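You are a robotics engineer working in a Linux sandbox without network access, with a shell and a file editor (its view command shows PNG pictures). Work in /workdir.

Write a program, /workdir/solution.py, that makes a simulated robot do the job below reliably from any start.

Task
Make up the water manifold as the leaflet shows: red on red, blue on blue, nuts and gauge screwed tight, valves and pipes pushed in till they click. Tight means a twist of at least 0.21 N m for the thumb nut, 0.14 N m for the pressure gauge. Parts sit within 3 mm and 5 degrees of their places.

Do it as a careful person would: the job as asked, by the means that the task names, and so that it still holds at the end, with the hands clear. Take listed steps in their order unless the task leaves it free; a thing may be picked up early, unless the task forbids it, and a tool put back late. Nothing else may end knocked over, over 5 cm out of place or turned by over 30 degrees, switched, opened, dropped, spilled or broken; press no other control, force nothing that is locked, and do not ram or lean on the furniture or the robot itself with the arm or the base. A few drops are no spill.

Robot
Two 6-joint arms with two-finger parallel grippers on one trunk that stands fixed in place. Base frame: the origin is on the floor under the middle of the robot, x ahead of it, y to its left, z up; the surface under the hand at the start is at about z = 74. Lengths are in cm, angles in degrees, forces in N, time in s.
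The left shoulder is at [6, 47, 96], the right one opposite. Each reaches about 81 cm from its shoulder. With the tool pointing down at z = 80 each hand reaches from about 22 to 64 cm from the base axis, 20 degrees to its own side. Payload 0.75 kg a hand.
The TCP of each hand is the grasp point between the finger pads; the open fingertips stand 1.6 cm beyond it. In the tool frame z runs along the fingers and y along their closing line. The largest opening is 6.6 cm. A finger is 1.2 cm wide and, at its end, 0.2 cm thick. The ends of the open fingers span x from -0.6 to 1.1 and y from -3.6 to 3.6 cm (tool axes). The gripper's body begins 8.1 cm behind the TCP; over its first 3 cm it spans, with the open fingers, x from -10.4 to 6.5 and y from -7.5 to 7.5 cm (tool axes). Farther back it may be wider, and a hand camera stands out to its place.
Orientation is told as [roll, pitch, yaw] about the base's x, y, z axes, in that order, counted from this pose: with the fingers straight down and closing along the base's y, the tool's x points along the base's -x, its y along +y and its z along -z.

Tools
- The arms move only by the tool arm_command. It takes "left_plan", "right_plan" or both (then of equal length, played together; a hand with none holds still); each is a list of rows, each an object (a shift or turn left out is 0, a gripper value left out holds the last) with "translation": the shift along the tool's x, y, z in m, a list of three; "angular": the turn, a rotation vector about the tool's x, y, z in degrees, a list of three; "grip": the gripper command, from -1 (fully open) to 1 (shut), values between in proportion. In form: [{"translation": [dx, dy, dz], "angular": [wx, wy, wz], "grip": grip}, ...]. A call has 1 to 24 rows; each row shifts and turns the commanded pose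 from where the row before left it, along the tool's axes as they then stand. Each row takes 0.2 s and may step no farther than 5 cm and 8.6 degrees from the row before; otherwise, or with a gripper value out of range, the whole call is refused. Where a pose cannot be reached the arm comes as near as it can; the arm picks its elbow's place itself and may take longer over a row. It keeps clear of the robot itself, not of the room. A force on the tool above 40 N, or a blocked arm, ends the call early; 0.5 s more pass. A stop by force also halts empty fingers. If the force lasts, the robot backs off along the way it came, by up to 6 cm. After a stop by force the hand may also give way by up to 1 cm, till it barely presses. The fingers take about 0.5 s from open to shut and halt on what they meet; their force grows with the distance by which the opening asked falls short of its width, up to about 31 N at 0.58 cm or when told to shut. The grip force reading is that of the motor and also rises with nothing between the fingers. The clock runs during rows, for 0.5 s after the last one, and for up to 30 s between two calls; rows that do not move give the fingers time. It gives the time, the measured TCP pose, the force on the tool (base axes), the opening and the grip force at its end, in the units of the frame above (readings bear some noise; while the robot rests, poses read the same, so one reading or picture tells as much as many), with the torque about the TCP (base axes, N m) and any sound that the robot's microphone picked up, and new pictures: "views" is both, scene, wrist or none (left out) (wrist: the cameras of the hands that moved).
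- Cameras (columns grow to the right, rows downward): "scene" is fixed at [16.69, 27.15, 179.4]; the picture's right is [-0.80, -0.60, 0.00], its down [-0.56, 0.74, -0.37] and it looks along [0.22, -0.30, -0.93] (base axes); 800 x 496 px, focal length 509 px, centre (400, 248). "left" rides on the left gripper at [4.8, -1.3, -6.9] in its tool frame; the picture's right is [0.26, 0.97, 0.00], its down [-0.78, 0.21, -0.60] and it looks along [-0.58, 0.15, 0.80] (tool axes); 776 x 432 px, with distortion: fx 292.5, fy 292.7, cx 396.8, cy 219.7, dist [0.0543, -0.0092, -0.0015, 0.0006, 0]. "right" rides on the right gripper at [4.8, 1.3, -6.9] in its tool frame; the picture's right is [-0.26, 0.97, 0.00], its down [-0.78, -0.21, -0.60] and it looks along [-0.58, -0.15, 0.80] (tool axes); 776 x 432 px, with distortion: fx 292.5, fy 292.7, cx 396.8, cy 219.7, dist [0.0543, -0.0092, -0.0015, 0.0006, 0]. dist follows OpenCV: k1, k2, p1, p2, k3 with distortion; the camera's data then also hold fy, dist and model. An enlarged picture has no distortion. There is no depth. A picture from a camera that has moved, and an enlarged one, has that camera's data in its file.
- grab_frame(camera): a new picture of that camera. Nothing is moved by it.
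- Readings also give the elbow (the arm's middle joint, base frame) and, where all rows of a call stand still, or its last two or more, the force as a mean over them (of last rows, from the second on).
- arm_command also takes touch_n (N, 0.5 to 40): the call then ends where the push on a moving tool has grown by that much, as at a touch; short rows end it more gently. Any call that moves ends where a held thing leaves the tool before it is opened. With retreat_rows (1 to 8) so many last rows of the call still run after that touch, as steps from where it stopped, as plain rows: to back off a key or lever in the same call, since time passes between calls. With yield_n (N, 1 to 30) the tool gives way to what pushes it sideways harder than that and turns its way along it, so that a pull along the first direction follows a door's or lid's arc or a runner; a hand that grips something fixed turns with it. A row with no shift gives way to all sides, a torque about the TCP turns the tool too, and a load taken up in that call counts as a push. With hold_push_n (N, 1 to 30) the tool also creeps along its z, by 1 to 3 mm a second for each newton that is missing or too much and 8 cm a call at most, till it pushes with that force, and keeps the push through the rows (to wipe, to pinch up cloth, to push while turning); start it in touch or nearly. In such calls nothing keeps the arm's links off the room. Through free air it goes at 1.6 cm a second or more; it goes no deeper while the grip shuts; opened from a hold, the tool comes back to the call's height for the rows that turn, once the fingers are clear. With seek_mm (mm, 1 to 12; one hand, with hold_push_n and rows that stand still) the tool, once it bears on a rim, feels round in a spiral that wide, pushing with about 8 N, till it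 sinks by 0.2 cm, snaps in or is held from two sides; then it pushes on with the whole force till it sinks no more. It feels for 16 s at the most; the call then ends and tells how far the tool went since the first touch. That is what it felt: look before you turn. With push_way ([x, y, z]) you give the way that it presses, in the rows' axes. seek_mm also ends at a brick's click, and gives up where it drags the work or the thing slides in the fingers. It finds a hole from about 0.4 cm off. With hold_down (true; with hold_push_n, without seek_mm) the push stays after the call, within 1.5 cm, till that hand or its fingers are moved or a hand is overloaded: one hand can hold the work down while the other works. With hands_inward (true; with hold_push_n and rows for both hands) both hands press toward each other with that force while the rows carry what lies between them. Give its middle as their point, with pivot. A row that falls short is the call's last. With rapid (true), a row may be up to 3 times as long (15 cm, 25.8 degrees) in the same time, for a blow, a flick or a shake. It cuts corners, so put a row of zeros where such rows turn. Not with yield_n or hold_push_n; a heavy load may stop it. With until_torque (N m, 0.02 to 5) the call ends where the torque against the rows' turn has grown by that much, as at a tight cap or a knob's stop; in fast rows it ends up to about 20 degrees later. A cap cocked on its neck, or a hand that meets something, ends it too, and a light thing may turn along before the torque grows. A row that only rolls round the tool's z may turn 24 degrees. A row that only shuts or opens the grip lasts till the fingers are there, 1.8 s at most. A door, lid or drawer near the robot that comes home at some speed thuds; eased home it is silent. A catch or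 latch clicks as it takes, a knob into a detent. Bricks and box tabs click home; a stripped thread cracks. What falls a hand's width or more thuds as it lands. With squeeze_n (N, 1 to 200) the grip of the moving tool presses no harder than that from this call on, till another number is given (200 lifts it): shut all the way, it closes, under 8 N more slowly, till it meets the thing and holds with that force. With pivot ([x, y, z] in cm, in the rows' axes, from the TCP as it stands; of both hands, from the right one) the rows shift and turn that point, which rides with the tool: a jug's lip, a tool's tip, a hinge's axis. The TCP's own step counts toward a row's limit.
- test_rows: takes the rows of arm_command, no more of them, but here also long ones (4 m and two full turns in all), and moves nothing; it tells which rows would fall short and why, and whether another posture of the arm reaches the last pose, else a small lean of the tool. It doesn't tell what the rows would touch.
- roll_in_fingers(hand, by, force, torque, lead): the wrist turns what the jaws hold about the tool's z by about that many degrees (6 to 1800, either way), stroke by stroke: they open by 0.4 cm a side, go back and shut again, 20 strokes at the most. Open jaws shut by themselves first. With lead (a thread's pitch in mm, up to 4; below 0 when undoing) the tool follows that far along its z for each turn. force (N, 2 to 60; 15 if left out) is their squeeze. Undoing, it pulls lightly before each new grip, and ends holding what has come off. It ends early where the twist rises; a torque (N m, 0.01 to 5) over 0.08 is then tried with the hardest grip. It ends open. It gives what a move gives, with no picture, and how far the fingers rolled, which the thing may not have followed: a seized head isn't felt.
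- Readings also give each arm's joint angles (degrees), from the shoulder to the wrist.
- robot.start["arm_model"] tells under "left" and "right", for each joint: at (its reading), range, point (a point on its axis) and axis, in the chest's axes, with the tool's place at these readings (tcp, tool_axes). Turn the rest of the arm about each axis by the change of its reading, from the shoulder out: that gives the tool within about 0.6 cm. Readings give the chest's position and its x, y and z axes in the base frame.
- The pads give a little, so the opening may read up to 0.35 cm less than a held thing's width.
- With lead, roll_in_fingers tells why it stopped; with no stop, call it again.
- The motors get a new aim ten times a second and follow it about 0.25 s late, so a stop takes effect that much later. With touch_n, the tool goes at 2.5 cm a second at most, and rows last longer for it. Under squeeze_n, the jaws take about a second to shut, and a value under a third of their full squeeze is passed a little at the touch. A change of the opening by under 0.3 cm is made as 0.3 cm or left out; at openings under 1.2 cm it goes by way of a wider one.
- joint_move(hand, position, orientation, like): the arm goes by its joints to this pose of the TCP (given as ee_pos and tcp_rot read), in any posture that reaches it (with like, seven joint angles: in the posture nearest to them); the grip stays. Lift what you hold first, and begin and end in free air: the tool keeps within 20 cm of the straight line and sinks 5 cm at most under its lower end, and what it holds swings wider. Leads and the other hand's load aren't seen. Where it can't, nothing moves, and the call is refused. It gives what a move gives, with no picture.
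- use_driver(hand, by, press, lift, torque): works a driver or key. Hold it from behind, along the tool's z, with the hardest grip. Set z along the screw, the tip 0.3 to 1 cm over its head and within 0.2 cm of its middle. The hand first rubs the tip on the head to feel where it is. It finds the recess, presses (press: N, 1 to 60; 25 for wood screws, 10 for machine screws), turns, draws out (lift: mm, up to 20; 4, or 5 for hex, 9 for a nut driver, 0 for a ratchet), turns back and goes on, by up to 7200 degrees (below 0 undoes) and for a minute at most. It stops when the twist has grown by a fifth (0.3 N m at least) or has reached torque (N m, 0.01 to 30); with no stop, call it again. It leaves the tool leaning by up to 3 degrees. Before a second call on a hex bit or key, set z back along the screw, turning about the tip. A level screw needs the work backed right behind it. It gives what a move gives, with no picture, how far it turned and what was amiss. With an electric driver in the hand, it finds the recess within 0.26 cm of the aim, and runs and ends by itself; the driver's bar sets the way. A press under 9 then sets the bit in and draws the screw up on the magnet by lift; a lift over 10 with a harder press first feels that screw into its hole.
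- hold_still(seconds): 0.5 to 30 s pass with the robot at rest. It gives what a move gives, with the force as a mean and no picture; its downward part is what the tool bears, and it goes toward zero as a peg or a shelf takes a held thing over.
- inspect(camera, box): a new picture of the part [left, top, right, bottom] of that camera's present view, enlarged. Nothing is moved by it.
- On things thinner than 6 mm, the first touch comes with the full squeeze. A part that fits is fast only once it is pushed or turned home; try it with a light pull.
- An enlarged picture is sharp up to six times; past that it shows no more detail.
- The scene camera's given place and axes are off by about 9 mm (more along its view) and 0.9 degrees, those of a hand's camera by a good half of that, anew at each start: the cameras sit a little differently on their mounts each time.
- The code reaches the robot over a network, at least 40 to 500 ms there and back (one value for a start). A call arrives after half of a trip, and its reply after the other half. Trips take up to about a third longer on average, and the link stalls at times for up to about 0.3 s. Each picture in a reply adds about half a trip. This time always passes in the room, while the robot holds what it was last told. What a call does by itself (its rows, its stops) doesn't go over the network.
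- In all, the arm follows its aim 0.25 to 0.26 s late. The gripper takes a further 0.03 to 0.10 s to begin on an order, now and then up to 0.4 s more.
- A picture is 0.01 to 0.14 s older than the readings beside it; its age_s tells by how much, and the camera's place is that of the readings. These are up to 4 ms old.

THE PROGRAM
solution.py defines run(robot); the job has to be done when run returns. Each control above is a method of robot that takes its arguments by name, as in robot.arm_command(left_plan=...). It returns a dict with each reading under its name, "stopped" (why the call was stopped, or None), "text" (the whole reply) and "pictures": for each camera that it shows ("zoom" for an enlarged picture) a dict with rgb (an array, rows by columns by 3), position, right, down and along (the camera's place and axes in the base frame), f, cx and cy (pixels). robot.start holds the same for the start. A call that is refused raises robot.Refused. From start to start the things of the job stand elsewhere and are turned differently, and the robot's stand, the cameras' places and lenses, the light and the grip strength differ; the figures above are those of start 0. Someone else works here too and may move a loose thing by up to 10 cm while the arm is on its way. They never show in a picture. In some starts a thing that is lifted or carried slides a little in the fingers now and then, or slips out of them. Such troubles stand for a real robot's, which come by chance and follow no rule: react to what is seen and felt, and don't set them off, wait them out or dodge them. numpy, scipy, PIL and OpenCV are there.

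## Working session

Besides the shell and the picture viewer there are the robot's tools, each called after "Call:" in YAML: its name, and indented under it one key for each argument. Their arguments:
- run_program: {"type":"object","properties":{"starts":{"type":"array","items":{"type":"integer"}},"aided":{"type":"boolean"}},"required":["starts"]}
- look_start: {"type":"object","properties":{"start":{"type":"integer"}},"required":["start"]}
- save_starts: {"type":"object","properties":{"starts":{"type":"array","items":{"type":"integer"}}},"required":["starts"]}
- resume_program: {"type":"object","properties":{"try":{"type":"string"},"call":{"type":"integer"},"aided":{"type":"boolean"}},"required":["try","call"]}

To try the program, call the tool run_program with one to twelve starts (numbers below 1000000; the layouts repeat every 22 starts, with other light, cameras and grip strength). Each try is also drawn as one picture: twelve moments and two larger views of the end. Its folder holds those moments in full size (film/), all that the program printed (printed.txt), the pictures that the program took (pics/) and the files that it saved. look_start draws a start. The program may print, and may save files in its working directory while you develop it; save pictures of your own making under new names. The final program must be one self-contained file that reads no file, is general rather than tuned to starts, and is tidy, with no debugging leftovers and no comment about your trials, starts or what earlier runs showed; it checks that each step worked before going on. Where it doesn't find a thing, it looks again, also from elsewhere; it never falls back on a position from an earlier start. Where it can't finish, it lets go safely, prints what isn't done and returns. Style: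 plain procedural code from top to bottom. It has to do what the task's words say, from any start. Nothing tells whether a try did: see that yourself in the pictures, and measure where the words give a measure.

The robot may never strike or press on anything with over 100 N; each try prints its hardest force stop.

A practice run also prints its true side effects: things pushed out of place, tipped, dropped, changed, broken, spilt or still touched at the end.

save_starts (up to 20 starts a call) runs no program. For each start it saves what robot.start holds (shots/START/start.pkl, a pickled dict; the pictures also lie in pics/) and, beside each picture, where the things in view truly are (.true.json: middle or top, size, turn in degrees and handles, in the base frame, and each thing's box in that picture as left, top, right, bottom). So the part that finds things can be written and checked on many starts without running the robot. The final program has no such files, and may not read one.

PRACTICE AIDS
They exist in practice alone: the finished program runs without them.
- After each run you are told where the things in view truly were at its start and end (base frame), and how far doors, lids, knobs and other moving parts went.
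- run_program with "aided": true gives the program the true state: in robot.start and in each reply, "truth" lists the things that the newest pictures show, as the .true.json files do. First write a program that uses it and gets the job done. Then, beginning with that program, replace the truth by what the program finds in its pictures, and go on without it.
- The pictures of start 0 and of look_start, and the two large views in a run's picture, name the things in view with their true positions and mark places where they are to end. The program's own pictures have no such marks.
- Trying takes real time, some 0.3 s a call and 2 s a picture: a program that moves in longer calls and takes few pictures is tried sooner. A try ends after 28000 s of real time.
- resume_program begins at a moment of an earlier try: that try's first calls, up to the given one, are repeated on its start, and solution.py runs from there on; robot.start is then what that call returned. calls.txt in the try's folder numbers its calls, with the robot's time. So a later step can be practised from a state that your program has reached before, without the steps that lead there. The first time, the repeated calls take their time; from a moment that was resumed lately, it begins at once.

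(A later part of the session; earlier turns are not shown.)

```bash
cd /workdir && cat src/l_board.py src/m_main.py
```

```text
# ---------------------------------------------------------------- sliding the board into reach

FRICTION_RADIUS = 14.0


def gap_between_trays(job):
    """The y of the middle of the gap between the trays, and half its width."""
    walls = [apply(tray.pose, (0, SIDE[tray.colour] * 20.2, 0))[1] for tray in of_kind(job, 'tray')]
    return np.mean(walls), np.ptp(walls) / 2


def seat_costs(job, seat, board_poses):
    """How awkward it is to fill a seat, for each of these poses of the board."""
    grasps, part = grasps_of(seat.kind, seat.colour), make_thing(seat.kind, seat.colour)
    clear = own_clearance(part, np.eye(4), grasps.tools) > 0.04
    holds, places = grasps.tools[clear], [make_place(Record(pose=at), seat.at, seat=seat) for at in board_poses]
    placing = np.array([[place_costs(None, arm, part, place, holds).min(0) for arm in job.arms] for place in places])
    picks = [[grasp_costs(None, arm, other, other.pose, grasps.spins[:, None] @ holds).min(0) for arm in job.arms]
             for other in parts_for(job, seat)]
    fetching = np.min(picks + [np.full(placing.shape[1:], REGRASP_COST * (1.5 if seat.kind in ('valve', 'pipe') else 4))], 0)
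    costs = (placing + fetching + grasps.costs[clear]).min((1, 2))
    return np.minimum(costs + (placing[..., can_screw(holds)].min((1, 2)) if seat.kind in TIGHT else 0), 200)


def best_board_pose(job, board):
    """Where the board should lie, crosswise between the trays, for the arms to reach all its seats well."""
    middle, half = gap_between_trays(job)
    spots = grid_over(front_line(job) + np.array([8.5, 11]), middle + max(half - 17.7, 0) * np.linspace(-1, 1, 5), TABLE)
    poses = [board.pose] + [flat_pose(*spot, yaw) for spot in spots for yaw in (-90, 90)]
    costs = sum(seat_costs(job, seat, poses) for seat in job.seats)
    debug('board costs', costs[0], costs[1:].reshape(2, 5, 2).transpose(2, 0, 1).reshape(2, -1).round(0))  #dbg
    return poses[np.argmin(costs + [0, *(10 + gap(board.pose, at)[1] / 6 for at in poses[1:])])]


def board_path(job, board, goal):
    """Poses that bring the board to a goal, clear of the trays: forward, round and into place."""
    middle, half = gap_between_trays(job)
    start, end = (np.r_[at[:2, 3], yaw_of(at)] for at in (board.pose, goal))
    end[2] = start[2] + wrap(end[2] - start[2])
    turning = [np.r_[front_line(job) + 13, start[1:]], np.r_[front_line(job) + 13, end[1:]]]
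    stations = [start, *turning * bool(abs(end[2] - start[2]) > 25), end]
    x, y, yaw = np.concatenate([np.linspace(a, b, int(np.abs((b - a) / (1.5, 1.5, 4)).max()) + 2)[1:]
                                for a, b in zip(stations, stations[1:])]).T
    spare = np.maximum(half - 16.5 * np.abs(np.sin(np.radians(yaw))) - 10 * np.abs(np.cos(np.radians(yaw))) - 1.2, 0)
    return np.array([flat_pose(*row) for row in zip(x, np.clip(y, middle - spare, middle + spare), [TABLE] * len(x), yaw)])


def in_the_way(job, board, goal):
    """The loose parts that the board would run into."""
    path = board_path(job, board, goal)
    return [thing for thing in standing(job) if thing.kind in RESTS and root_of(thing).kind != 'tray'
            and (np.abs(spread_out(inverse(path), box_corners(thing)))[..., :2] < board.shape.high[:2] + 2.5).all(-1).any()]


def twist_needed(path, points):
    """The share of the board's friction that a hand at each of these points of it must overcome by twisting."""
    x, y, _, _, _, spin = np.array([pose_twist(inverse(a) @ b) for a, b in zip(path, path[1:])]).T[..., None]
    spin = np.radians(spin) * FRICTION_RADIUS
    return np.abs(spin - (points[:, 0] * y - points[:, 1] * x) / FRICTION_RADIUS) / (norm([x, y, spin], axis=0) + 1e-6)


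def board_grasp(job, board, path):
    """The arm and the hold on a pocket that bring the board farthest along its path."""
    room, grasps = room_without(job, board), grasps_of('board', None)
    costs = np.array([[grasp_costs(room, arm, board, at, grasps.tools) for arm in job.arms] for at in [board.pose, *path]])
    reached = np.logical_and.accumulate(np.isfinite(costs))
    totals = np.where(reached, costs, 40).mean(0) + grasps.costs + np.where(reached[:2].all(0), 0, np.inf)
    totals += 12 * twist_needed([board.pose, *path[:6]], grasps.tools[:, :3, 3]).mean(0) + job.doubt * job.random.random(totals.shape)
    if not np.isfinite(totals.min()):
        raise Setback('no hold on the board was found')
    arm, grasp = np.unravel_index(totals.argmin(), totals.shape)
    say('board grasp', job.arms[arm].name, grasps.tools[grasp][:3, 3], totals.min(), reached[:, arm, grasp].sum(), len(path))  #dbg
    return Record(part=board, arm=job.arms[arm], hold=grasps.tools[grasp], spin=np.eye(4), room=room)


def flattened(at):
    return flat_pose(*at[:2, 3], 0, yaw_of(at))


def lies_at(board, goal):
    distance, angle = gap(board.pose, goal)
    return distance < 0.8 and angle < 3


def drag_board(job, route, goal):
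    """Slides the gripped board along its path, a stretch and a look at a time, as far as the arm reaches."""
    arm, board = route.arm, route.part
    for _ in range(14):
        slip = flattened(inverse(board.pose) @ tool_pose(arm) @ inverse(route.hold))
        hold, path = slip @ route.hold, board_path(job, board, goal)[:7]
        path = path[np.logical_and.accumulate([np.isfinite(grasp_costs(route.room, arm, board, at, route.hold[None])[0]) for at in path])]
        debug('drag', board.pose[:2, 3], yaw_of(board.pose), 'slip', base_twist(route.hold, hold), len(path), arm.width)  #dbg
        if lies_at(board, goal) or not len(path) or max(np.divide(gap(hold, route.hold), (0.9, 12))) > 1:
            return
        trailing = base_twist(arm.read, arm.command) - jacobian(arm.shoulder, arm.joints) @ arm.bias
        ahead = np.r_[0.7 * np.clip(trailing[:2], -3, 3), 0] * (len(path) < 4)
        reply = follow(job, arm, [joints_to_read(arm, shifted(at @ hold, ahead)) for at in path], free=False)
        debug('  dragged', base_twist(path[-1] @ hold, tool_pose(arm)), joint_lag(arm) - arm.bias, reply[arm.name + '_force'])  #dbg
        board.pose = shifted(flattened(tool_pose(arm) @ inverse(hold)), Z * TABLE)
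        look_at(job, arm, board, (0.4, 0.4, 0, 0, 0, 2.5))
        if reply['short']:
            return


def place_board(job):
    """Slides the empty board to where the arms reach it well, after stowing the loose parts that are in its way."""
    board = of_kind(job, 'board')[0]
    for _ in range(24):
        goal = best_board_pose(job, board)
        say('board', board.pose[:2, 3], yaw_of(board.pose), 'to', goal[:2, 3], yaw_of(goal))  #dbg
        lying = [part for part in standing(job) if part.kind in SUNK and is_lying(part)]
        blocking = [] if lies_at(board, goal) else in_the_way(job, board, goal)
        if stow(job, without(lying, blocking) + blocking):
            continue
        if blocking:
            raise Setback(f'the {name_of(blocking[0])} is in the way of the board')
        if lies_at(board, goal):
            break
        route = board_grasp(job, board, board_path(job, board, goal))
        approach(job, route)
        grip(job, route)
        drag_board(job, route, goal)
        open_and_rise(job, route.arm)
        look_at(job, route.arm, board)
    job.board_placed = True


def stow(job, parts):
    """Moves the part that is easiest to move into a hole of a tray, or on top of one; tells whether one could be moved."""
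    options = []
    for part in parts:
        places = free_holes(job, part) or [place for place in flat_rests(job, room_without(job, part), part) if place.base.kind == 'tray']
        for place in places:
            place.cost += 6 * (part.colour not in (None, place.base.colour))
        options.append((plan_route(job, part, places, True).cost, part, places))
    cost, part, places = min(options, key=lambda option: option[0], default=(np.inf, None, None))
    if np.isfinite(cost):
        carry(job, [part], places)
    return np.isfinite(cost)


# ---------------------------------------------------------------- the job

MOST_SETBACKS_IN_A_ROW, MOST_SETBACKS = 9, 40


def open_and_rise(job, arm):
    """Takes the load off the hand, opens it a little and lifts it clear."""
    follow(job, arm, [arm.joints], free=False)
    set_opening(job, arm, min(arm.width + 1.4, OPEN) if arm.width > 1 else 0)
    glide(job, arm, raised(arm, tool_pose(arm), 4), step=0.8)


def put_aside(job, arm):
    """Puts the held part in a free hole, down on clear ground, or else back where it was taken."""
    part = arm.held
    glide(job, arm, raised(arm, tool_pose(arm), 3), step=0.8)
    set_opening(job, arm, 0, squeeze_n=200)
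    still_held(arm)
    room = make_room(standing(job))
    places = free_holes(job, part) * (job.doubt < 4) + flat_rests(job, room, part)
    choice = best_place(arm, Record(room=room, hold=inverse(arm.hold), places=places, left=[place.cost for place in places]))
    place, spin = choice or (arm.origin, np.eye(4))
    if place.depth and job.doubt < 6:
        put(job, arm, place, spin)
        return
    travel(job, arm, raised(arm, tool_over(arm, place, spin, place.depth), 1 + SAG_MARGIN))
    settle(job, arm, tool_over(arm, place, spin, place.depth + 0.8), 0.15)
    lower(job, arm, place, spin, -0.5)
    let_go(job, arm, place)


def clear_hands(job):
    """Empties both hands safely and parks them out of the scene camera's way."""
    for arm in job.arms:
        if arm.held and arm.held.base is None and job.doubt < 10:
            put_aside(job, arm)
        if gap(tool_pose(arm), parking_pose(arm))[0] > 6:
            arm.held = None
            open_and_rise(job, arm)
            park(job, arm)


def start_job(robot):
    job = Record(robot=robot, arms=[make_arm(robot.start, name) for name in ('left', 'right')], things=make_things(),
                 seats=make_seats(), random=np.random.default_rng(0), doubt=0, camera=None, heard='', board_placed=False)
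    for arm in job.arms:
        arm.command = parking_pose(arm)
        angles = Rotation.from_matrix(arm.command[:3, :3] @ TOOL_DOWN).as_euler('xyz', True)
        take_readings(job, robot.joint_move(hand=arm.name, position=arm.command[:3, 3].tolist(), orientation=angles.tolist()))
    return job


def next_seat(job):
    """The seat to work on: one that is begun, else the one farthest from the arms, or another if that goes badly."""
    def nearness(seat):
        return not seat.part, -min(norm(pose_of(place_of(job, seat))[:3, 3] - arm.shoulder) for arm in job.arms)

    seats = sorted(open_seats(job), key=nearness)
    return seats[job.doubt // 6 % len(seats)]


def work(job):
    """Looks at the whole table, then goes on with the leaflet's steps till all are done or one goes wrong."""
    clear_hands(job)
    survey(job)
    say('survey; lost', [name_of(thing) for thing in job.things if thing.lost])  #dbg
    if of_kind(job, 'board')[0].lost:
        raise Setback('the board is not seen')
    for arm in job.arms:
        if not arm.has_bearings:
            get_bearings(job, arm)
    for kind in {seat.kind for seat in open_seats(job)} if job.board_placed else RESTS:
        if any(thing.lost for thing in of_kind(job, kind)):
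            search_with_hands(job, kind)
    if not job.board_placed:
        save_state(job)  #dbg
        place_board(job)
    while open_seats(job):
        save_state(job)  #dbg
        seat = next_seat(job)
        fill(job, seat)
        job.doubt *= not seat.done


def run(robot):
    job = start_job(robot)
    for _ in range(MOST_SETBACKS):
        try:
            finished = not open_seats(job)
            work(job)
            if finished and not open_seats(job):
                break
        except (Setback, robot.Refused) as setback:
            say('SETBACK', setback)  #dbg
            print(f'Trying again: {setback}')
            job.doubt += 2
            if job.doubt >= 2 * MOST_SETBACKS_IN_A_ROW:
                break
    try:
        job.doubt = 6
        clear_hands(job)
    except (Setback, robot.Refused) as setback:
        print(f'The hands could not be cleared: {setback}')
    missing = [name_of(seat) for seat in job.seats if not seat.done]
    print('Not done: ' + ', '.join(missing) if missing else 'The manifold is made up.')
```

```bash
cd /workdir && cat src/k_find.py
```

```text
# ---------------------------------------------------------------- finding things

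ZOOM = 3
TELLING = np.where(np.isin(sorted(LOOKS), (RED, BLUE)), 2.0, 1.0)
# The ways in which each kind can rest: how far it is tipped over, and how far it is rolled about its own z.
RESTS = {'valve': [(0, 0), (180, 0), *[(90, roll) for roll in (25, 74, 135, 225, 286, 335)]],
         'pipe': [(0, 0), (180, 0), (90, 0)], 'nut': [(0, 0), (180, 0), (90, 0)],
         'gauge': [(0, 0), (180, 0), (50, 0), (90, 0)], 'bar': [(0, 0), (90, 90)], 'header': [(0, 0), (90, 0), (-90, 0)]}


def grid_over(x, y, z):
    return np.stack(np.meshgrid(x, y, z, indexing='ij'), -1).reshape(-1, 3)


def balanced(view, fingers=()):
    """The view with its colours corrected so that the table's wood has its usual colour."""
    pixels = project(view, grid_over(np.arange(32, 68), np.arange(-55, 60), TABLE))
    wood = np.median(look_up(view.rgb, pixels[None, in_view(view, pixels)])[0], 0)
    view.features, view.fingers = colour_features(view.rgb * (LOOKS[WOOD][0] / wood).astype(np.float32)), list(fingers)
    return view


def scene_view(robot):
    """A sharp view from the scene camera, put together from enlarged pictures with their exposures matched."""
    plain = robot.grab_frame(camera='scene')['pictures']['scene']
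    size = np.array(plain['rgb'].shape[1::-1])
    whole = dict(plain, dist=None, rgb=cv2.resize(plain['rgb'], size * ZOOM), **{key: ZOOM * plain[key] for key in ('f', 'cx', 'cy')})
    for tile in product(range(ZOOM), repeat=2):
        (left, top), (right, bottom) = (np.multiply(tile, size // ZOOM - 1) + [(0, 0), size // ZOOM + 3]).tolist()
        part = robot.inspect(camera='scene', box=[left, top, right, bottom])['pictures']['zoom']
        gain = np.median(plain['rgb'][top:bottom, left:right] / (cv2.resize(part['rgb'], (right - left, bottom - top)) + 0.5), (0, 1))
        scale = whole['f'] / part['f']
        shift = [whole[key] - 0.5 - scale * (part[key] - 0.5) for key in ('cx', 'cy')]
        cv2.warpAffine(np.clip(part['rgb'] * gain, 0, 255).astype(np.uint8), np.c_[scale * np.eye(2), shift], size * ZOOM,
                       whole['rgb'], borderMode=cv2.BORDER_TRANSPARENT)
    return balanced(make_view(whole))


def patch_of(view, others, middle, half, cell):
    """A level square of the view, cell by cell: how much better each material fits there than the things known."""
    offsets = np.arange(-round(half / cell), round(half / cell) + 1) * cell
    points, eye = middle + grid_over(offsets, offsets, 0), view.pose[:3, 3]
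    pixels, rays = project(view, points), unit(points - eye)
    distance, expected, _ = cast(others, eye, rays)
    features = look_up(view.features, pixels.reshape(len(offsets), -1, 2)).reshape(-1, 1, 3)
    density = np.exp(-0.5 * (((features - COLOUR) / SPREAD) ** 2).sum(-1)) / SPREAD.prod(1)
    likeness = density / (density + 0.08 * density.max(1, keepdims=True) + 0.3)
    explained = likeness[np.arange(len(rays)), expected]
    shown = in_view(view, pixels) & (expected != PAPER) & (expected != HAND)
    gains = (likeness - np.maximum(explained, 0.4)[:, None]) / 0.6 * shown[:, None] * TELLING
    return Record(eye=eye, rays=rays, side=len(offsets), gains=gains.astype(np.float32), distance=distance,
                  expected=expected, shown=shown)


def extent_of(view, group):
    """The middle of some things, half the side of the level square that they cover in the view, and a fitting cell size."""
    corners, eye = np.concatenate([box_corners(thing) for thing in group]), view.pose[:3, 3]
    middle = corners.mean(0)
    cast_down = eye + (corners - eye) * (middle - eye)[2] / np.minimum((corners - eye)[:, 2:], -1)
    half = norm(cast_down - middle, axis=1).max()
    return middle, half, np.clip(half / 24, 0.2, 1.2)


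def evidence(view, group, others):
    """How much of the view is better explained with these things than without, and how much of it they cover (cm2)."""
    middle, half, cell = extent_of(view, group)
    patch = patch_of(view, others, middle, half, cell)
    distance, material, _ = cast(group, patch.eye, patch.rays)
    seen = np.flatnonzero((distance < patch.distance + 0.05) & (material != patch.expected) & patch.shown)
    return patch.gains[seen, material[seen]].sum() * cell ** 2, len(seen) * cell ** 2


def moved_copies(group, at):
    """Copies of things, moved together so that the first has this pose."""
    return [make_thing(thing.kind, thing.colour, at @ inverse(group[0].pose) @ thing.pose) for thing in group]


def rest_poses(thing, spot):
    """The poses in which a thing can lie or stand at a spot, in all directions."""
    skin, poses = skin_of(thing.kind, thing.colour), []
    for tip, roll in RESTS.get(thing.kind, [(0, 0)]):
        same_all_round = tip % 180 == 0 and thing.kind in ('pipe', 'nut', 'gauge')
        yaws = range(0, 360, 360 if same_all_round else 15 if thing.kind in TIGHT or thing.kind in SUNK else 6)
        for yaw in range(-30, 31, 5) if thing.kind == 'leaflet' else yaws:
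            rotation = turn(Z * yaw) @ turn(X * tip) @ turn(Z * roll)
            points = skin @ rotation.T
            poses.append(pose(spot - np.r_[points.mean(0)[:2], points[:, 2].min()], rotation))
    return poses


def sweep(view, group, others, spot, reach):
    """Tries a group of things in every rest pose at every place near a spot; gives the best scores with their poses."""
    rests = [moved_copies(group, at) for at in rest_poses(group[0], spot)]
    middle = extent_of(view, rests[0])[0]
    half = max(extent[1] + norm(extent[0] - middle) for extent in (extent_of(view, rest) for rest in rests))
    cell = np.clip(half / 24, 0.25, 1.2)
    margin = round(reach / cell)
    patch = patch_of(view, others, middle, half + (margin + 2) * cell, cell)
    side, found = patch.side - 2 * margin, []
    floor = np.where(patch.expected == WOOD, -0.5, -0.1)[:, None]
    gains = np.ascontiguousarray(np.maximum(patch.gains, floor).T.reshape(-1, patch.side, patch.side), np.float32)
    rays = patch.rays.reshape(patch.side, -1, 3)[margin:-margin, margin:-margin].reshape(-1, 3)
    for rest in rests:
        distance, material, _ = (values.reshape(side, side) for values in cast(rest, patch.eye, rays))
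        inside = np.isfinite(distance).astype(np.float32)
        masks = {index: (material == index).astype(np.float32) for index in set(material.flat) - {WOOD, ANY}}
        ring = cv2.dilate(inside, np.ones((7, 7))) - cv2.dilate(inside, np.ones((3, 3)))
        alike = sum(np.maximum(gains[index], 0) * mask.sum() for index, mask in masks.items())
        scores = sum(cv2.matchTemplate(gains[index], mask, cv2.TM_CCORR) for index, mask in masks.items())
        scores -= cv2.matchTemplate(alike, ring / ring.sum(), cv2.TM_CCORR)
        for _ in range(2):
            x, y = np.unravel_index(scores.argmax(), scores.shape)
            found.append((scores[x, y] * cell ** 2, shifted(rest[0].pose, np.array([x - margin, y - margin, 0]) * cell)))
            scores[max(x - 10, 0):x + 11, max(y - 10, 0):y + 11] = -np.inf
    return found


def best_apart(found, most):
    """The best scored poses, no two of them alike."""
    chosen = []
    for score, at in sorted(found, key=lambda pair: -pair[0]):
        if score > 0.5 and len(chosen) < most and all(max(np.divide(gap(at, other), (2.5, 40))) > 1 for other in chosen):
            chosen.append(at)
    return chosen


def rest_on(room, thing, eye, tilts=(0,)):
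    """Slides a thing along the line of sight till it lies on what is under it, at the tilt that brings it lowest."""
    skin, options = skin_of(thing.kind, thing.colour), []
    middle, rises = apply(thing.pose, skin.mean(0)), np.arange(-14, 14, 0.05)
    sight, across = (eye - middle) / (eye - middle)[2], np.cross(Z, thing.pose[:3, :3] @ GRIP.get(thing.kind, [Z])[-1])
    for tilt in tilts:
        at = about(pose(middle), np.r_[0, 0, 0, across * tilt]) @ thing.pose
        points = apply(at, skin[::len(skin) // 150 + 1]) + rises[:, None, None] * sight
        rise = rises[(points[..., 2] >= top_at(room, points)).all(1).argmax()]
        options.append((rise + 0.02 * abs(tilt), shifted(at, rise * sight)))
    return min(options, key=lambda option: option[0])[1]


def try_pose(view, room, group, others, at, hole=None):
    """Fits a group of things to the view, starting from a pose in a hole or on the open ground, and scores the result."""
    copies, eye, kind = moved_copies(group, at), view.pose[:3, 3], group[0].kind
    tilt = 8 * (abs(at[2, 2]) < 0.95)
    for scale in (1, 0.4):
        rolls_down = kind == 'valve' and abs(copies[0].pose[2, 2]) < 0.15 and -0.65 < copies[0].pose[2, 1] < 0.65
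        if rolls_down:
            copies = moved_copies(group, rolled_down(copies[0].pose))
        if not hole and kind not in BASES:
            copies = moved_copies(group, rest_on(room, copies[0], eye, range(-36, 37, 4) if tilt and scale == 1 else (0,)))
        spread = np.diag([0.15 if hole else 0.6] * 2 + [0.3 * bool(hole and hole.seat), tilt, tilt, 15 if kind in SUNK else 2.5])
        if tilt and not rolls_down:
            spread[3:, 2] = 2 * tilt * copies[0].pose[:3, :3] @ GRIP[kind][2]
        result = fit(view, copies, [freedom(copies, pose(centre_of(copies[0])), scale * spread)], others, [0])
        copies = moved_copies(group, result.poses[0])
    return Record(thing=group[0], copies=copies, hole=hole, share=result.share)


def holes_for(job, part):
    """The tray holes and the seats into which a lost part may have slid."""
    seats = [seat for seat in open_seats(job) if (seat.kind, seat.colour, seat.part) == (part.kind, part.colour, None)]
    return [place for place in [place_of(job, seat) for seat in seats] + free_holes(job, part) if not is_lost(place.base)]


def place_under(job, part):
    """The hole or seat in which a part stands, or else the open ground."""
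    for place in holes_for(job, part):
        offset = (part.pose - pose_of(place))[:3, 3]
        if part.pose[2, 2] > 0.95 and norm(offset[:2]) < 0.7 and offset[2] < place.depth + 0.3:
            return place
    return make_place(base_under(job, centre_of(part)), None)


def trials_for(job, view, room, thing, spots, reach):
    """The likeliest poses of a lost thing in a view."""
    group, known = group_of(job, thing), standing(job) + view.fingers
    holes = holes_for(job, thing)
    scores = [evidence(view, moved_copies(group, pose_of(hole)), known)[0] for hole in holes]
    trials = [try_pose(view, room, group, known, pose_of(hole), hole) for hole, score in zip(holes, scores)
              if score > max(0.5, 0.8 * max(scores))]
    count = sum(other.lost and other.shape is thing.shape for other in job.things)
    for coarse in best_apart([pair for spot in spots for pair in sweep(view, group, known, spot, reach)], 2 * count + 1):
        middle = centre_of(moved_copies(group, coarse)[0])
        for at in best_apart(sweep(view, group, known, np.r_[middle[:2], TABLE], 0.25 * reach), 2):
            trials.append(try_pose(view, room, group, known, at))
    return trials


def convincing(job, view, trial):
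    """Whether a trial explains enough of the view, better than the same part in the other colour, and lies on the table."""
    found = trial.copies[0]
    if centre_of(found)[0] < front_line(job) - 6:
        return False
    if found.kind in BASES:
        return trial.gain > 30
    twins = [make_thing(found.kind, colour, found.pose) for colour in SIDE if found.colour not in (None, colour)]
    rivals = [evidence(view, [twin], standing(job) + view.fingers)[0] for twin in twins]
    return trial.share > SEEN and trial.gain > max([(0.1 if trial.share > 0.6 else 0.2) * trial.area, 1.5] + rivals)


def find(job, view, spots, reach, kinds=RESTS):
    """Looks for the lost things of these kinds within reach of the spots, and keeps the best matches first."""
    room = make_room(standing(job))
    room.tops = cv2.erode(room.tops, np.ones((5, 5)))
    lost = {name_of(thing): thing for thing in job.things if thing.lost and thing.kind in kinds}
    trials = [trial for thing in lost.values() for trial in trials_for(job, view, room, thing, spots, reach)]
    while trials:
        for trial in trials:
            trial.gain, trial.area = evidence(view, trial.copies, standing(job) + view.fingers)
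        best = max(trials, key=lambda trial: trial.gain * (trial.share + 0.3 + 0.2 * bool(trial.hole)))
        thing = next(thing for thing in job.things if thing.lost and thing.shape is best.thing.shape)
        debug('trial', name_of(thing), convincing(job, view, best), best.hole and best.hole.base.kind, best.gain, best.area, best.share, best.copies[0].pose[:3, 3], best.copies[0].pose[2, :3])  #dbg
        if convincing(job, view, best):
            move_group(job, thing, best.copies[0].pose @ inverse(thing.pose))
            thing.lost = False
            if thing.kind not in BASES:
                come_to_rest(thing, place_under(job, thing))
        trials = [trial for trial in without(trials, [best]) if trial.gain > 1.5
                  and any(thing.lost and thing.shape is trial.thing.shape for thing in job.things)]


def front_line(job):
    """The x of the trays' front ends, behind which the table is sure to be."""
    return min([box_corners(tray)[:, 0].min() for tray in of_kind(job, 'tray') if not tray.lost], default=0)


def check_places(job, view):
    """Fits the scene camera and all things to the view together; things that are not in their places are lost."""
    things = standing(job)
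    loose = [thing for thing in top_down(job) if not thing.seat]
    freedoms = [freedom(group_of(job, thing), pose(centre_of(thing)), slack_of(thing) * (1, 1, 0, 1, 1, 1) * (4 if thing.kind in BASES else 0.5))
                for thing in loose]
    result = fit(view, things, [freedom(things, view.pose, (0.5, 0.5, 0.9, 0.6, 0.6, 0.6))] + freedoms, most=4000)
    job.camera = view.pose = inverse(result.moves[0]) @ view.pose
    poses = inverse(result.moves[0]) @ result.poses
    for thing in loose:
        if result.shares[index_of(things, thing)] > SEEN or thing.kind in BASES:
            move_group(job, thing, poses[index_of(things, thing)] @ inverse(thing.pose))
    for thing in top_down(job):
        clamped = thing.seat and (thing.seat.fast or (thing.seat.done and any(seat.fast for seat in job.seats)))
        if thing.kind != 'tray' and not is_lost(thing) and not clamped:
            group = group_of(job, thing)
            gain, area = evidence(view, group, without(standing(job), group))
            debug('check', name_of(thing), gain, area, result.shares[index_of(things, thing)])  #dbg
            if area > 2 and gain < (-0.3 if result.shares[index_of(things, thing)] > 0.3 else 0.3) * area:
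                lose(thing)


def survey(job):
    """Finds everything with the scene camera, while the arms are parked."""
    view = scene_view(job.robot)
    view.pose = view.pose if job.camera is None else job.camera
    find(job, view, grid_over(48, (-36, 0, 36), TABLE), 20, ('board', 'tray'))
    if any(tray.lost for tray in of_kind(job, 'tray')):
        raise Setback('the trays are not seen')
    between = np.mean([centre_of(tray) for tray in of_kind(job, 'tray')], 0)
    find(job, view, grid_over(between[0] + 30, between[1], TABLE), 14, ('leaflet',))
    check_places(job, view)
    find(job, view, grid_over(48, (-36, 0, 36), TABLE), 20, ('board',))
    for _ in range(2):
        find(job, view, grid_over((36, 66), np.arange(-60, 61, 30), TABLE), 16)


def search_with_hands(job, kind):
    """Looks for lost parts of a kind with the hand cameras, from several places, till one is found."""
    lost = [thing for thing in of_kind(job, kind) if thing.lost]
    for arm in job.arms[::job.random.choice((-1, 1))]:
        for spot in job.random.permutation(grid_over(front_line(job) + np.array([6, 28]), arm.side * np.array([0, 22, 44]), TABLE)):
            if all(thing.lost for thing in lost):
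                travel(job, arm, viewing_pose(arm, spot))
                view = balanced(look(job, arm), fingers_of(arm, tool_pose(arm)))
                find(job, view, spot + grid_over((-9, 0, 9), (-9, 0, 9), 0), 5.5, (kind,))
        park(job, arm)


def make_things():
    """The things of the job, all still to be found. The parts are looked for in their trays first."""
    table, board, leaflet = (make_thing(kind, None, pose(Z * TABLE)) for kind in ('table', 'board', 'leaflet'))
    things = [table, board, leaflet]
    for colour in SIDE:
        tray = make_thing('tray', colour, table.pose)
        things.append(tray)
        for kind, slot, hole in tray_slots(colour):
            things.append(make_thing(kind, colour if kind in ('header', 'valve', 'pipe') else None, tray.pose @ slot))
            come_to_rest(things[-1], make_place(tray, slot, SUNK[kind] if hole else 0.0))
    for thing in things:
        thing.lost = thing.kind in BASES
    return things
```

```bash
cd /workdir && cat dev/aid.py dev/wrap.py dev/build.sh dev/tl.py dev/rl.py dev/ed.py dev/n1.py dev/t0.py dev/t1.py; ls runs/022_start30 | head -30
```

```text
import pickle, time
np.set_printoptions(precision=2, suppress=True, linewidth=200)
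LOG = []
class Proxy:
    def __init__(s, robot): PROXY[0] = s; s.r = robot; s.start = robot.start; s.Refused = robot.Refused; s.n = 0; s.t = 0
    def __getattr__(s, name):
        def call(**k):
            r = getattr(s.r, name)(**k); s.n += 1; s.t = r.get('time_s', s.t)
            LOG.append((name, k, {a: b for a, b in r.items() if a != 'pictures'}))
            if r.get('stopped') or r.get('heard'): say(name, 'stopped:', r.get('stopped'), 'heard:', r.get('heard'))
            return r
        return call
KIND = {'manifold backboard': 'board', 'hot header': 'header', 'cold header': 'header', 'clamp bar': 'bar', 'shutoff valve': 'valve', 'branch pipe': 'pipe', 'thumb nut': 'nut'}
def world_from_truth(truth):
    g = lambda n: [t for t in truth if t['name'] == n][0]
    things = [make_thing('table', None, pose((0, 0, 74)))]
    b = g('manifold backboard'); things.append(make_thing('board', None, flat_pose(*b['centre'][:2], 74, b['yaw'])))
    for n, c in (('hot header', RED), ('cold header', BLUE)):
        h = g(n); tray = make_thing('tray', c, flat_pose(*h['centre'][:2], 74, h['yaw']) @ pose((-.65, 0, 0))); things.append(tray)
        for kind, slot, hole in tray_slots(c):
            t = make_thing(kind, c if kind in ('header', 'valve', 'pipe') else None, tray.pose @ slot); t.base = tray; things.append(t)
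    return things
def overlay(view, group, others=(), scale=1):
    im = cv2.resize(view.rgb, None, fx=scale, fy=scale, interpolation=cv2.INTER_CUBIC) if scale != 1 else view.rgb.copy()
    e = visible_edges(view, group, others, most=4000)
    if len(e.points):
        o, s = edge_offsets(view, e, 2)
        ok = ((np.abs(o) < 1.3) & (s > 0)).any(1)
        for u, k in zip(e.pixels, ok):
            c = ((u + .5) * scale - .5)
            cv2.circle(im, (int(c[0] * 16), int(c[1] * 16)), 10 if scale < 2 else 16, (0, 255, 0) if k else (255, 0, 255), -1, cv2.LINE_AA, 4)
    return im
def zoom_at(job, arm, point, half=40):
    cam = camera_pose(arm, arm.errors); p = job.robot.start['pictures'][arm.name]
    u = cv2.projectPoints(apply(inverse(cam), point)[None].astype(float), np.zeros(3), np.zeros(3), np.array([[p['f'], 0, p['cx']], [0, p['fy'], p['cy']], [0, 0, 1]]), np.array(p['dist']))[0].ravel()
    b = [int(np.clip(u[0] - half * 1.8, 0, 776 - half * 3.6)), int(np.clip(u[1] - half, 0, 432 - half * 2))]
    v = make_view(job.robot.inspect(camera=arm.name, box=b + [b[0] + int(half * 3.6), b[1] + 2 * half])['pictures']['zoom'])
    v.pose = cam @ inverse(arm.read @ arm.mount) @ v.pose
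    return v

import sys
DBG = open('debug.txt', 'w') if 'OFFLINE' not in globals() else sys.stdout
PROXY = [None]
def fmt(a):
    if isinstance(a, float): return '%.2f' % a
    return str(a)
def debug(*a):
    p = PROXY[0]
    print(f'#{p.n} {p.t:.0f}s' if p else '', *map(fmt, a), file=DBG, flush=True)
def say(*a):
    p = PROXY[0]
    debug('==', *a)
    if a[0] == 'SETBACK': SETBACKS.append(f'#{p.n} {str(a[1])[:60]}' if p else '')
SETBACKS = []
SHAPES = {id(shape_of(k, c)): (k, c) for k in SOLIDS for c in ((RED, BLUE) if k in ('header', 'valve', 'pipe', 'tray') else (-1, 1) if 'finger' in k else (None,))}
def snap(view, group, others=(), more=None):
    if PROXY[0]:
        raw = view.rgb
        with open('cases.pkl', 'ab') as f: pickle.dump((PROXY[0].n, more, view.pose, [(getattr(t, 'kind', None) or SHAPES[id(t.shape)][0], getattr(t, 'colour', None) or SHAPES[id(t.shape)][1], t.pose) for t in group], [(t.kind, t.colour, t.pose) for t in others], LOG[-1][2].get('truth')), f)
        if more: view.rgb = getattr(view, 'drawn', raw)
        view.drawn = overlay(view, group, others); view.rgb = raw
        cv2.imwrite(f'v{PROXY[0].n:04d}.jpg', view.drawn[..., ::-1], [1, 85])
def save_state(job):
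    r, job.robot = job.robot, None
    pickle.dump(job, open(f'state_{r.n}.pkl', 'wb')); job.robot = r
def load_state(robot, path):
    job = pickle.load(open('/workdir/runs/' + path, 'rb')); job.robot = robot; job.heard = ''
    robot.n = int(path.split('_')[-1][:-4])
    for t in job.things: t.shape = shape_of(t.kind, t.colour); t.pose = pose(t.pose[:3, 3], Rotation.from_matrix(t.pose[:3, :3]).as_matrix())
    for a in job.arms:
        if not hasattr(a, 'lag_covariance'): a.lag_covariance = lag_doubt(.5); a.play = PLAY.copy()
    return job


_run, _print = run, print
def print(*a, **k):
    if k: return _print(*a, **k)
    if not str(a[0]).startswith('Trying'): _print(*[str(x)[:150] for x in a])
def run(robot):
    p = Proxy(robot)
    try:
        _run(p)
    finally:
        pickle.dump(LOG, open('log.pkl', 'wb'))
        _print('cpu %.0f' % time.process_time(), len(SETBACKS), 'setbacks:', '; '.join(SETBACKS[:5]))
#!/bin/bash
# usage: build.sh [extra dev files...]
cd /workdir; cat src/*.py "$@" > solution.py; python3 -c "import ast;ast.parse(open('/workdir/solution.py').read())" && wc -l solution.py
import pickle,sys,glob,numpy as np
# tl.py RUN [min move]: when did things truly move
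log=pickle.load(open(glob.glob(f'/workdir/runs/{sys.argv[1]}*/log.pkl')[0],'rb')); th=float(sys.argv[2]) if len(sys.argv)>2 else .15
pat=sys.argv[3] if len(sys.argv)>3 else ''
lo,hi=(int(sys.argv[4]),int(sys.argv[5])) if len(sys.argv)>5 else (0,1e9)
last={}
for n,(name,k,r) in enumerate(log,1):
    for t in r.get('truth') or []:
        if pat not in t['name']: continue
        c=np.array(t.get('centre') or t.get('top')); L=last.setdefault(t['name'],[])
        d=[np.linalg.norm(c-a)+abs((t['yaw']-y+180)%360-180)/10*(t['name'] not in('thumb nut','branch pipe')) for a,y in L]
        if not d or min(d)>th:
            if n>12 and lo<=n<=hi: print(n,t['name'],c.round(2),round(t['yaw'],1))
            L.append((c,t['yaw']))
import pickle,sys,glob,numpy as np
np.set_printoptions(precision=2,suppress=True,linewidth=220)
log=pickle.load(open(glob.glob(f'/workdir/runs/{sys.argv[1]}*/log.pkl')[0],'rb')); side=sys.argv[2]
for n in range(int(sys.argv[3]),int(sys.argv[4])+1):
    name,k,r=log[n-1]; rows=k.get(side+'_plan')
    if side+'_ee_pos' not in r: continue
    what=name if rows is None else f"{len(rows)}r d={np.sum([a.get('translation',[0,0,0]) for a in rows],0)*100} a={np.sum([a.get('angular',[0,0,0]) for a in rows],0).round(1)} g={[round(a['grip'],2) for a in rows if 'grip' in a]}"
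    print(n,what,{a:b for a,b in k.items() if 'plan' not in a and a!='views'} or '','->',np.array(r[side+'_ee_pos']),np.array(r[side+'_tcp_rot']),'F',np.array(r[side+'_force']).round(0),'T',r[side+'_ft_torque'][2],'w',r[side+'_gripper_width'],*(['J',np.array(r[side+'_joint angles'])] if '-j' in sys.argv else []))
def edit(p,*pairs):
    s=open(p).read()
    for a,b in zip(pairs[::2],pairs[1::2]):
        assert s.count(a)==1, (s.count(a),a)
        s=s.replace(a,b)
    open(p,'w').write(s)
def redo(p,start,end,new):
    s=open(p).read(); i=s.index(start); j=s.index(end,i+1) if end else len(s)
    open(p,'w').write(s[:i]+new+s[j:])
exec(open('/workdir/dev/lib2.py').read())
def cases(run):
    f=open(glob.glob(f'runs/{run}*/cases.pkl')[0],'rb')
    while True:
        try: yield pickle.load(f)
        except EOFError: return
@cache
def pic_paths(run):
    log=pickle.load(open(glob.glob(f'runs/{run}*/log.pkl')[0],'rb'))
    ps=sorted([p for p in glob.glob(f'runs/{run}*/pics/*.png') if ('left' in p or 'right' in p) and '/000_' not in p],key=lambda p:int(os.path.basename(p).split('_')[0]))
    ns=[n for n,(a,k,r) in enumerate(log,1) if k.get('views')=='wrist']
    assert len(ps)==len(ns),(len(ps),len(ns))
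    return dict(zip(ns,ps))
def case_view(run,n,vpose):
    p=pic_paths(run)[n]; j=json.load(open(p[:-4]+'.json'))
    v=make_view(dict(j,rgb=np.array(Image.open(p).convert('RGB')))); v.pose=vpose; return v
def case(run,n,more=None):
    for c in cases(run):
        if c[0]==n and c[1]==more: return case_view(run,n,c[2]),[make_thing(*t) for t in c[3]],[make_thing(*t) for t in c[4]],c[5]
exec(open('/workdir/dev/lib2.py').read())
if '-v' not in sys.argv: debug=lambda *a:None
say=lambda *a:print(*map(fmt,a))
def load_job(s):
    job=Record(**pickle.load(open(f'/tmp/job{s}.pkl','rb')),robot=None)
    for t in job.things: t.shape=shape_of(t.kind,t.colour)
    return job
LINE=[]
exec(open('/workdir/dev/lib2.py').read())
if '-v' not in sys.argv: debug=lambda *a:None
say=lambda *a:print(*map(fmt,a))
def load_job(s):
    job=Record(**pickle.load(open(f'/tmp/job{s}.pkl','rb')),robot=None)
    for t in job.things: t.shape=shape_of(t.kind,t.colour)
    return job
LINE=[]
def carry(job,parts,goals):
    for hop in range(5):
        route=best_route(job,parts,goals); arm,part=route.arm,route.part
        l0=angle_between((part.pose@route.spin@route.hold)[:3,2],-Z)
        lift_off(part); arm.held,arm.hold=part,inverse(route.hold)
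        place,spin=best_place(arm,route); part.pose=pose_of(place)@spin; come_to_rest(part,place); arm.held=None
        g=grasps_of(part.kind,part.colour); i=np.abs(g.tools-route.hold).sum((1,2)).argmin(); e='E'*bool(part.kind=='valve' and g.costs[i]==25)
        LINE.append(e+f"{name_of(part).replace('red ','r').replace('blue ','b')[:2]}{arm.name[0].upper()}{route.cost:.0f}({l0:.0f},{angle_between((part.pose@route.hold)[:3,2],-Z):.0f})"+('' if place.seat else '>hole' if place.depth else '>flat'))
        if place.seat: place.seat.done=not(part.kind in TIGHT and not can_screw(route.hold))
        if any(place is g for g in goals): return
        parts=[part]
def drag_board(job,r,goal):
    board=r.part
    for at in board_path(job,board,goal):
        if not np.isfinite(grasp_costs(r.room,r.arm,board,at,r.hold[None])[0]): break
        board.pose=at
    LINE.append(f'BOARD{r.arm.name[0].upper()}({angle_between(r.hold[:3,2],-Z):.0f})')
approach=grip=open_and_rise=look_at=save_state=say=lambda *a:True
def reach_for(job,parts,goals):
    r=best_route(job,parts,goals); LINE.append(f'regrip{r.arm.name[0].upper()}{r.cost:.0f}'); r.arm.held=r.part; return r
def finish(job,arm,place,spin): place.seat.done=True; arm.held=None
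for s in [int(a) for a in sys.argv[1:] if a!='-v']:
    job=load_job(s); board=of_kind(job,'board')[0]; t0=time.time(); LINE.clear()
    goal=best_board_pose(job,board); print('==',s,board.pose[:2,3],round(yaw_of(board.pose)),'->',goal[:2,3],round(yaw_of(goal)),'gap',np.array(gap_between_trays(job)),'front %.1f'%front_line(job))
    try:
        place_board(job)
        while open_seats(job): fill(job,next_seat(job))
    except Setback as e: LINE.append('!!! '+str(e))
    print(' '.join(LINE),'%.0fs'%(time.time()-t0))
calls.txt
cases.pkl
debug.txt
film
film.png
log.pkl
pics
printed.txt
solution.py
state_101.pkl
state_105.pkl
state_124.pkl
state_144.pkl
state_165.pkl
state_169.pkl
state_197.pkl
state_201.pkl
state_228.pkl
state_232.pkl
state_294.pkl
state_32.pkl
state_324.pkl
state_392.pkl
state_484.pkl
state_49.pkl
state_503.pkl
state_581.pkl
state_660.pkl
state_73.pkl
state_739.pkl
```

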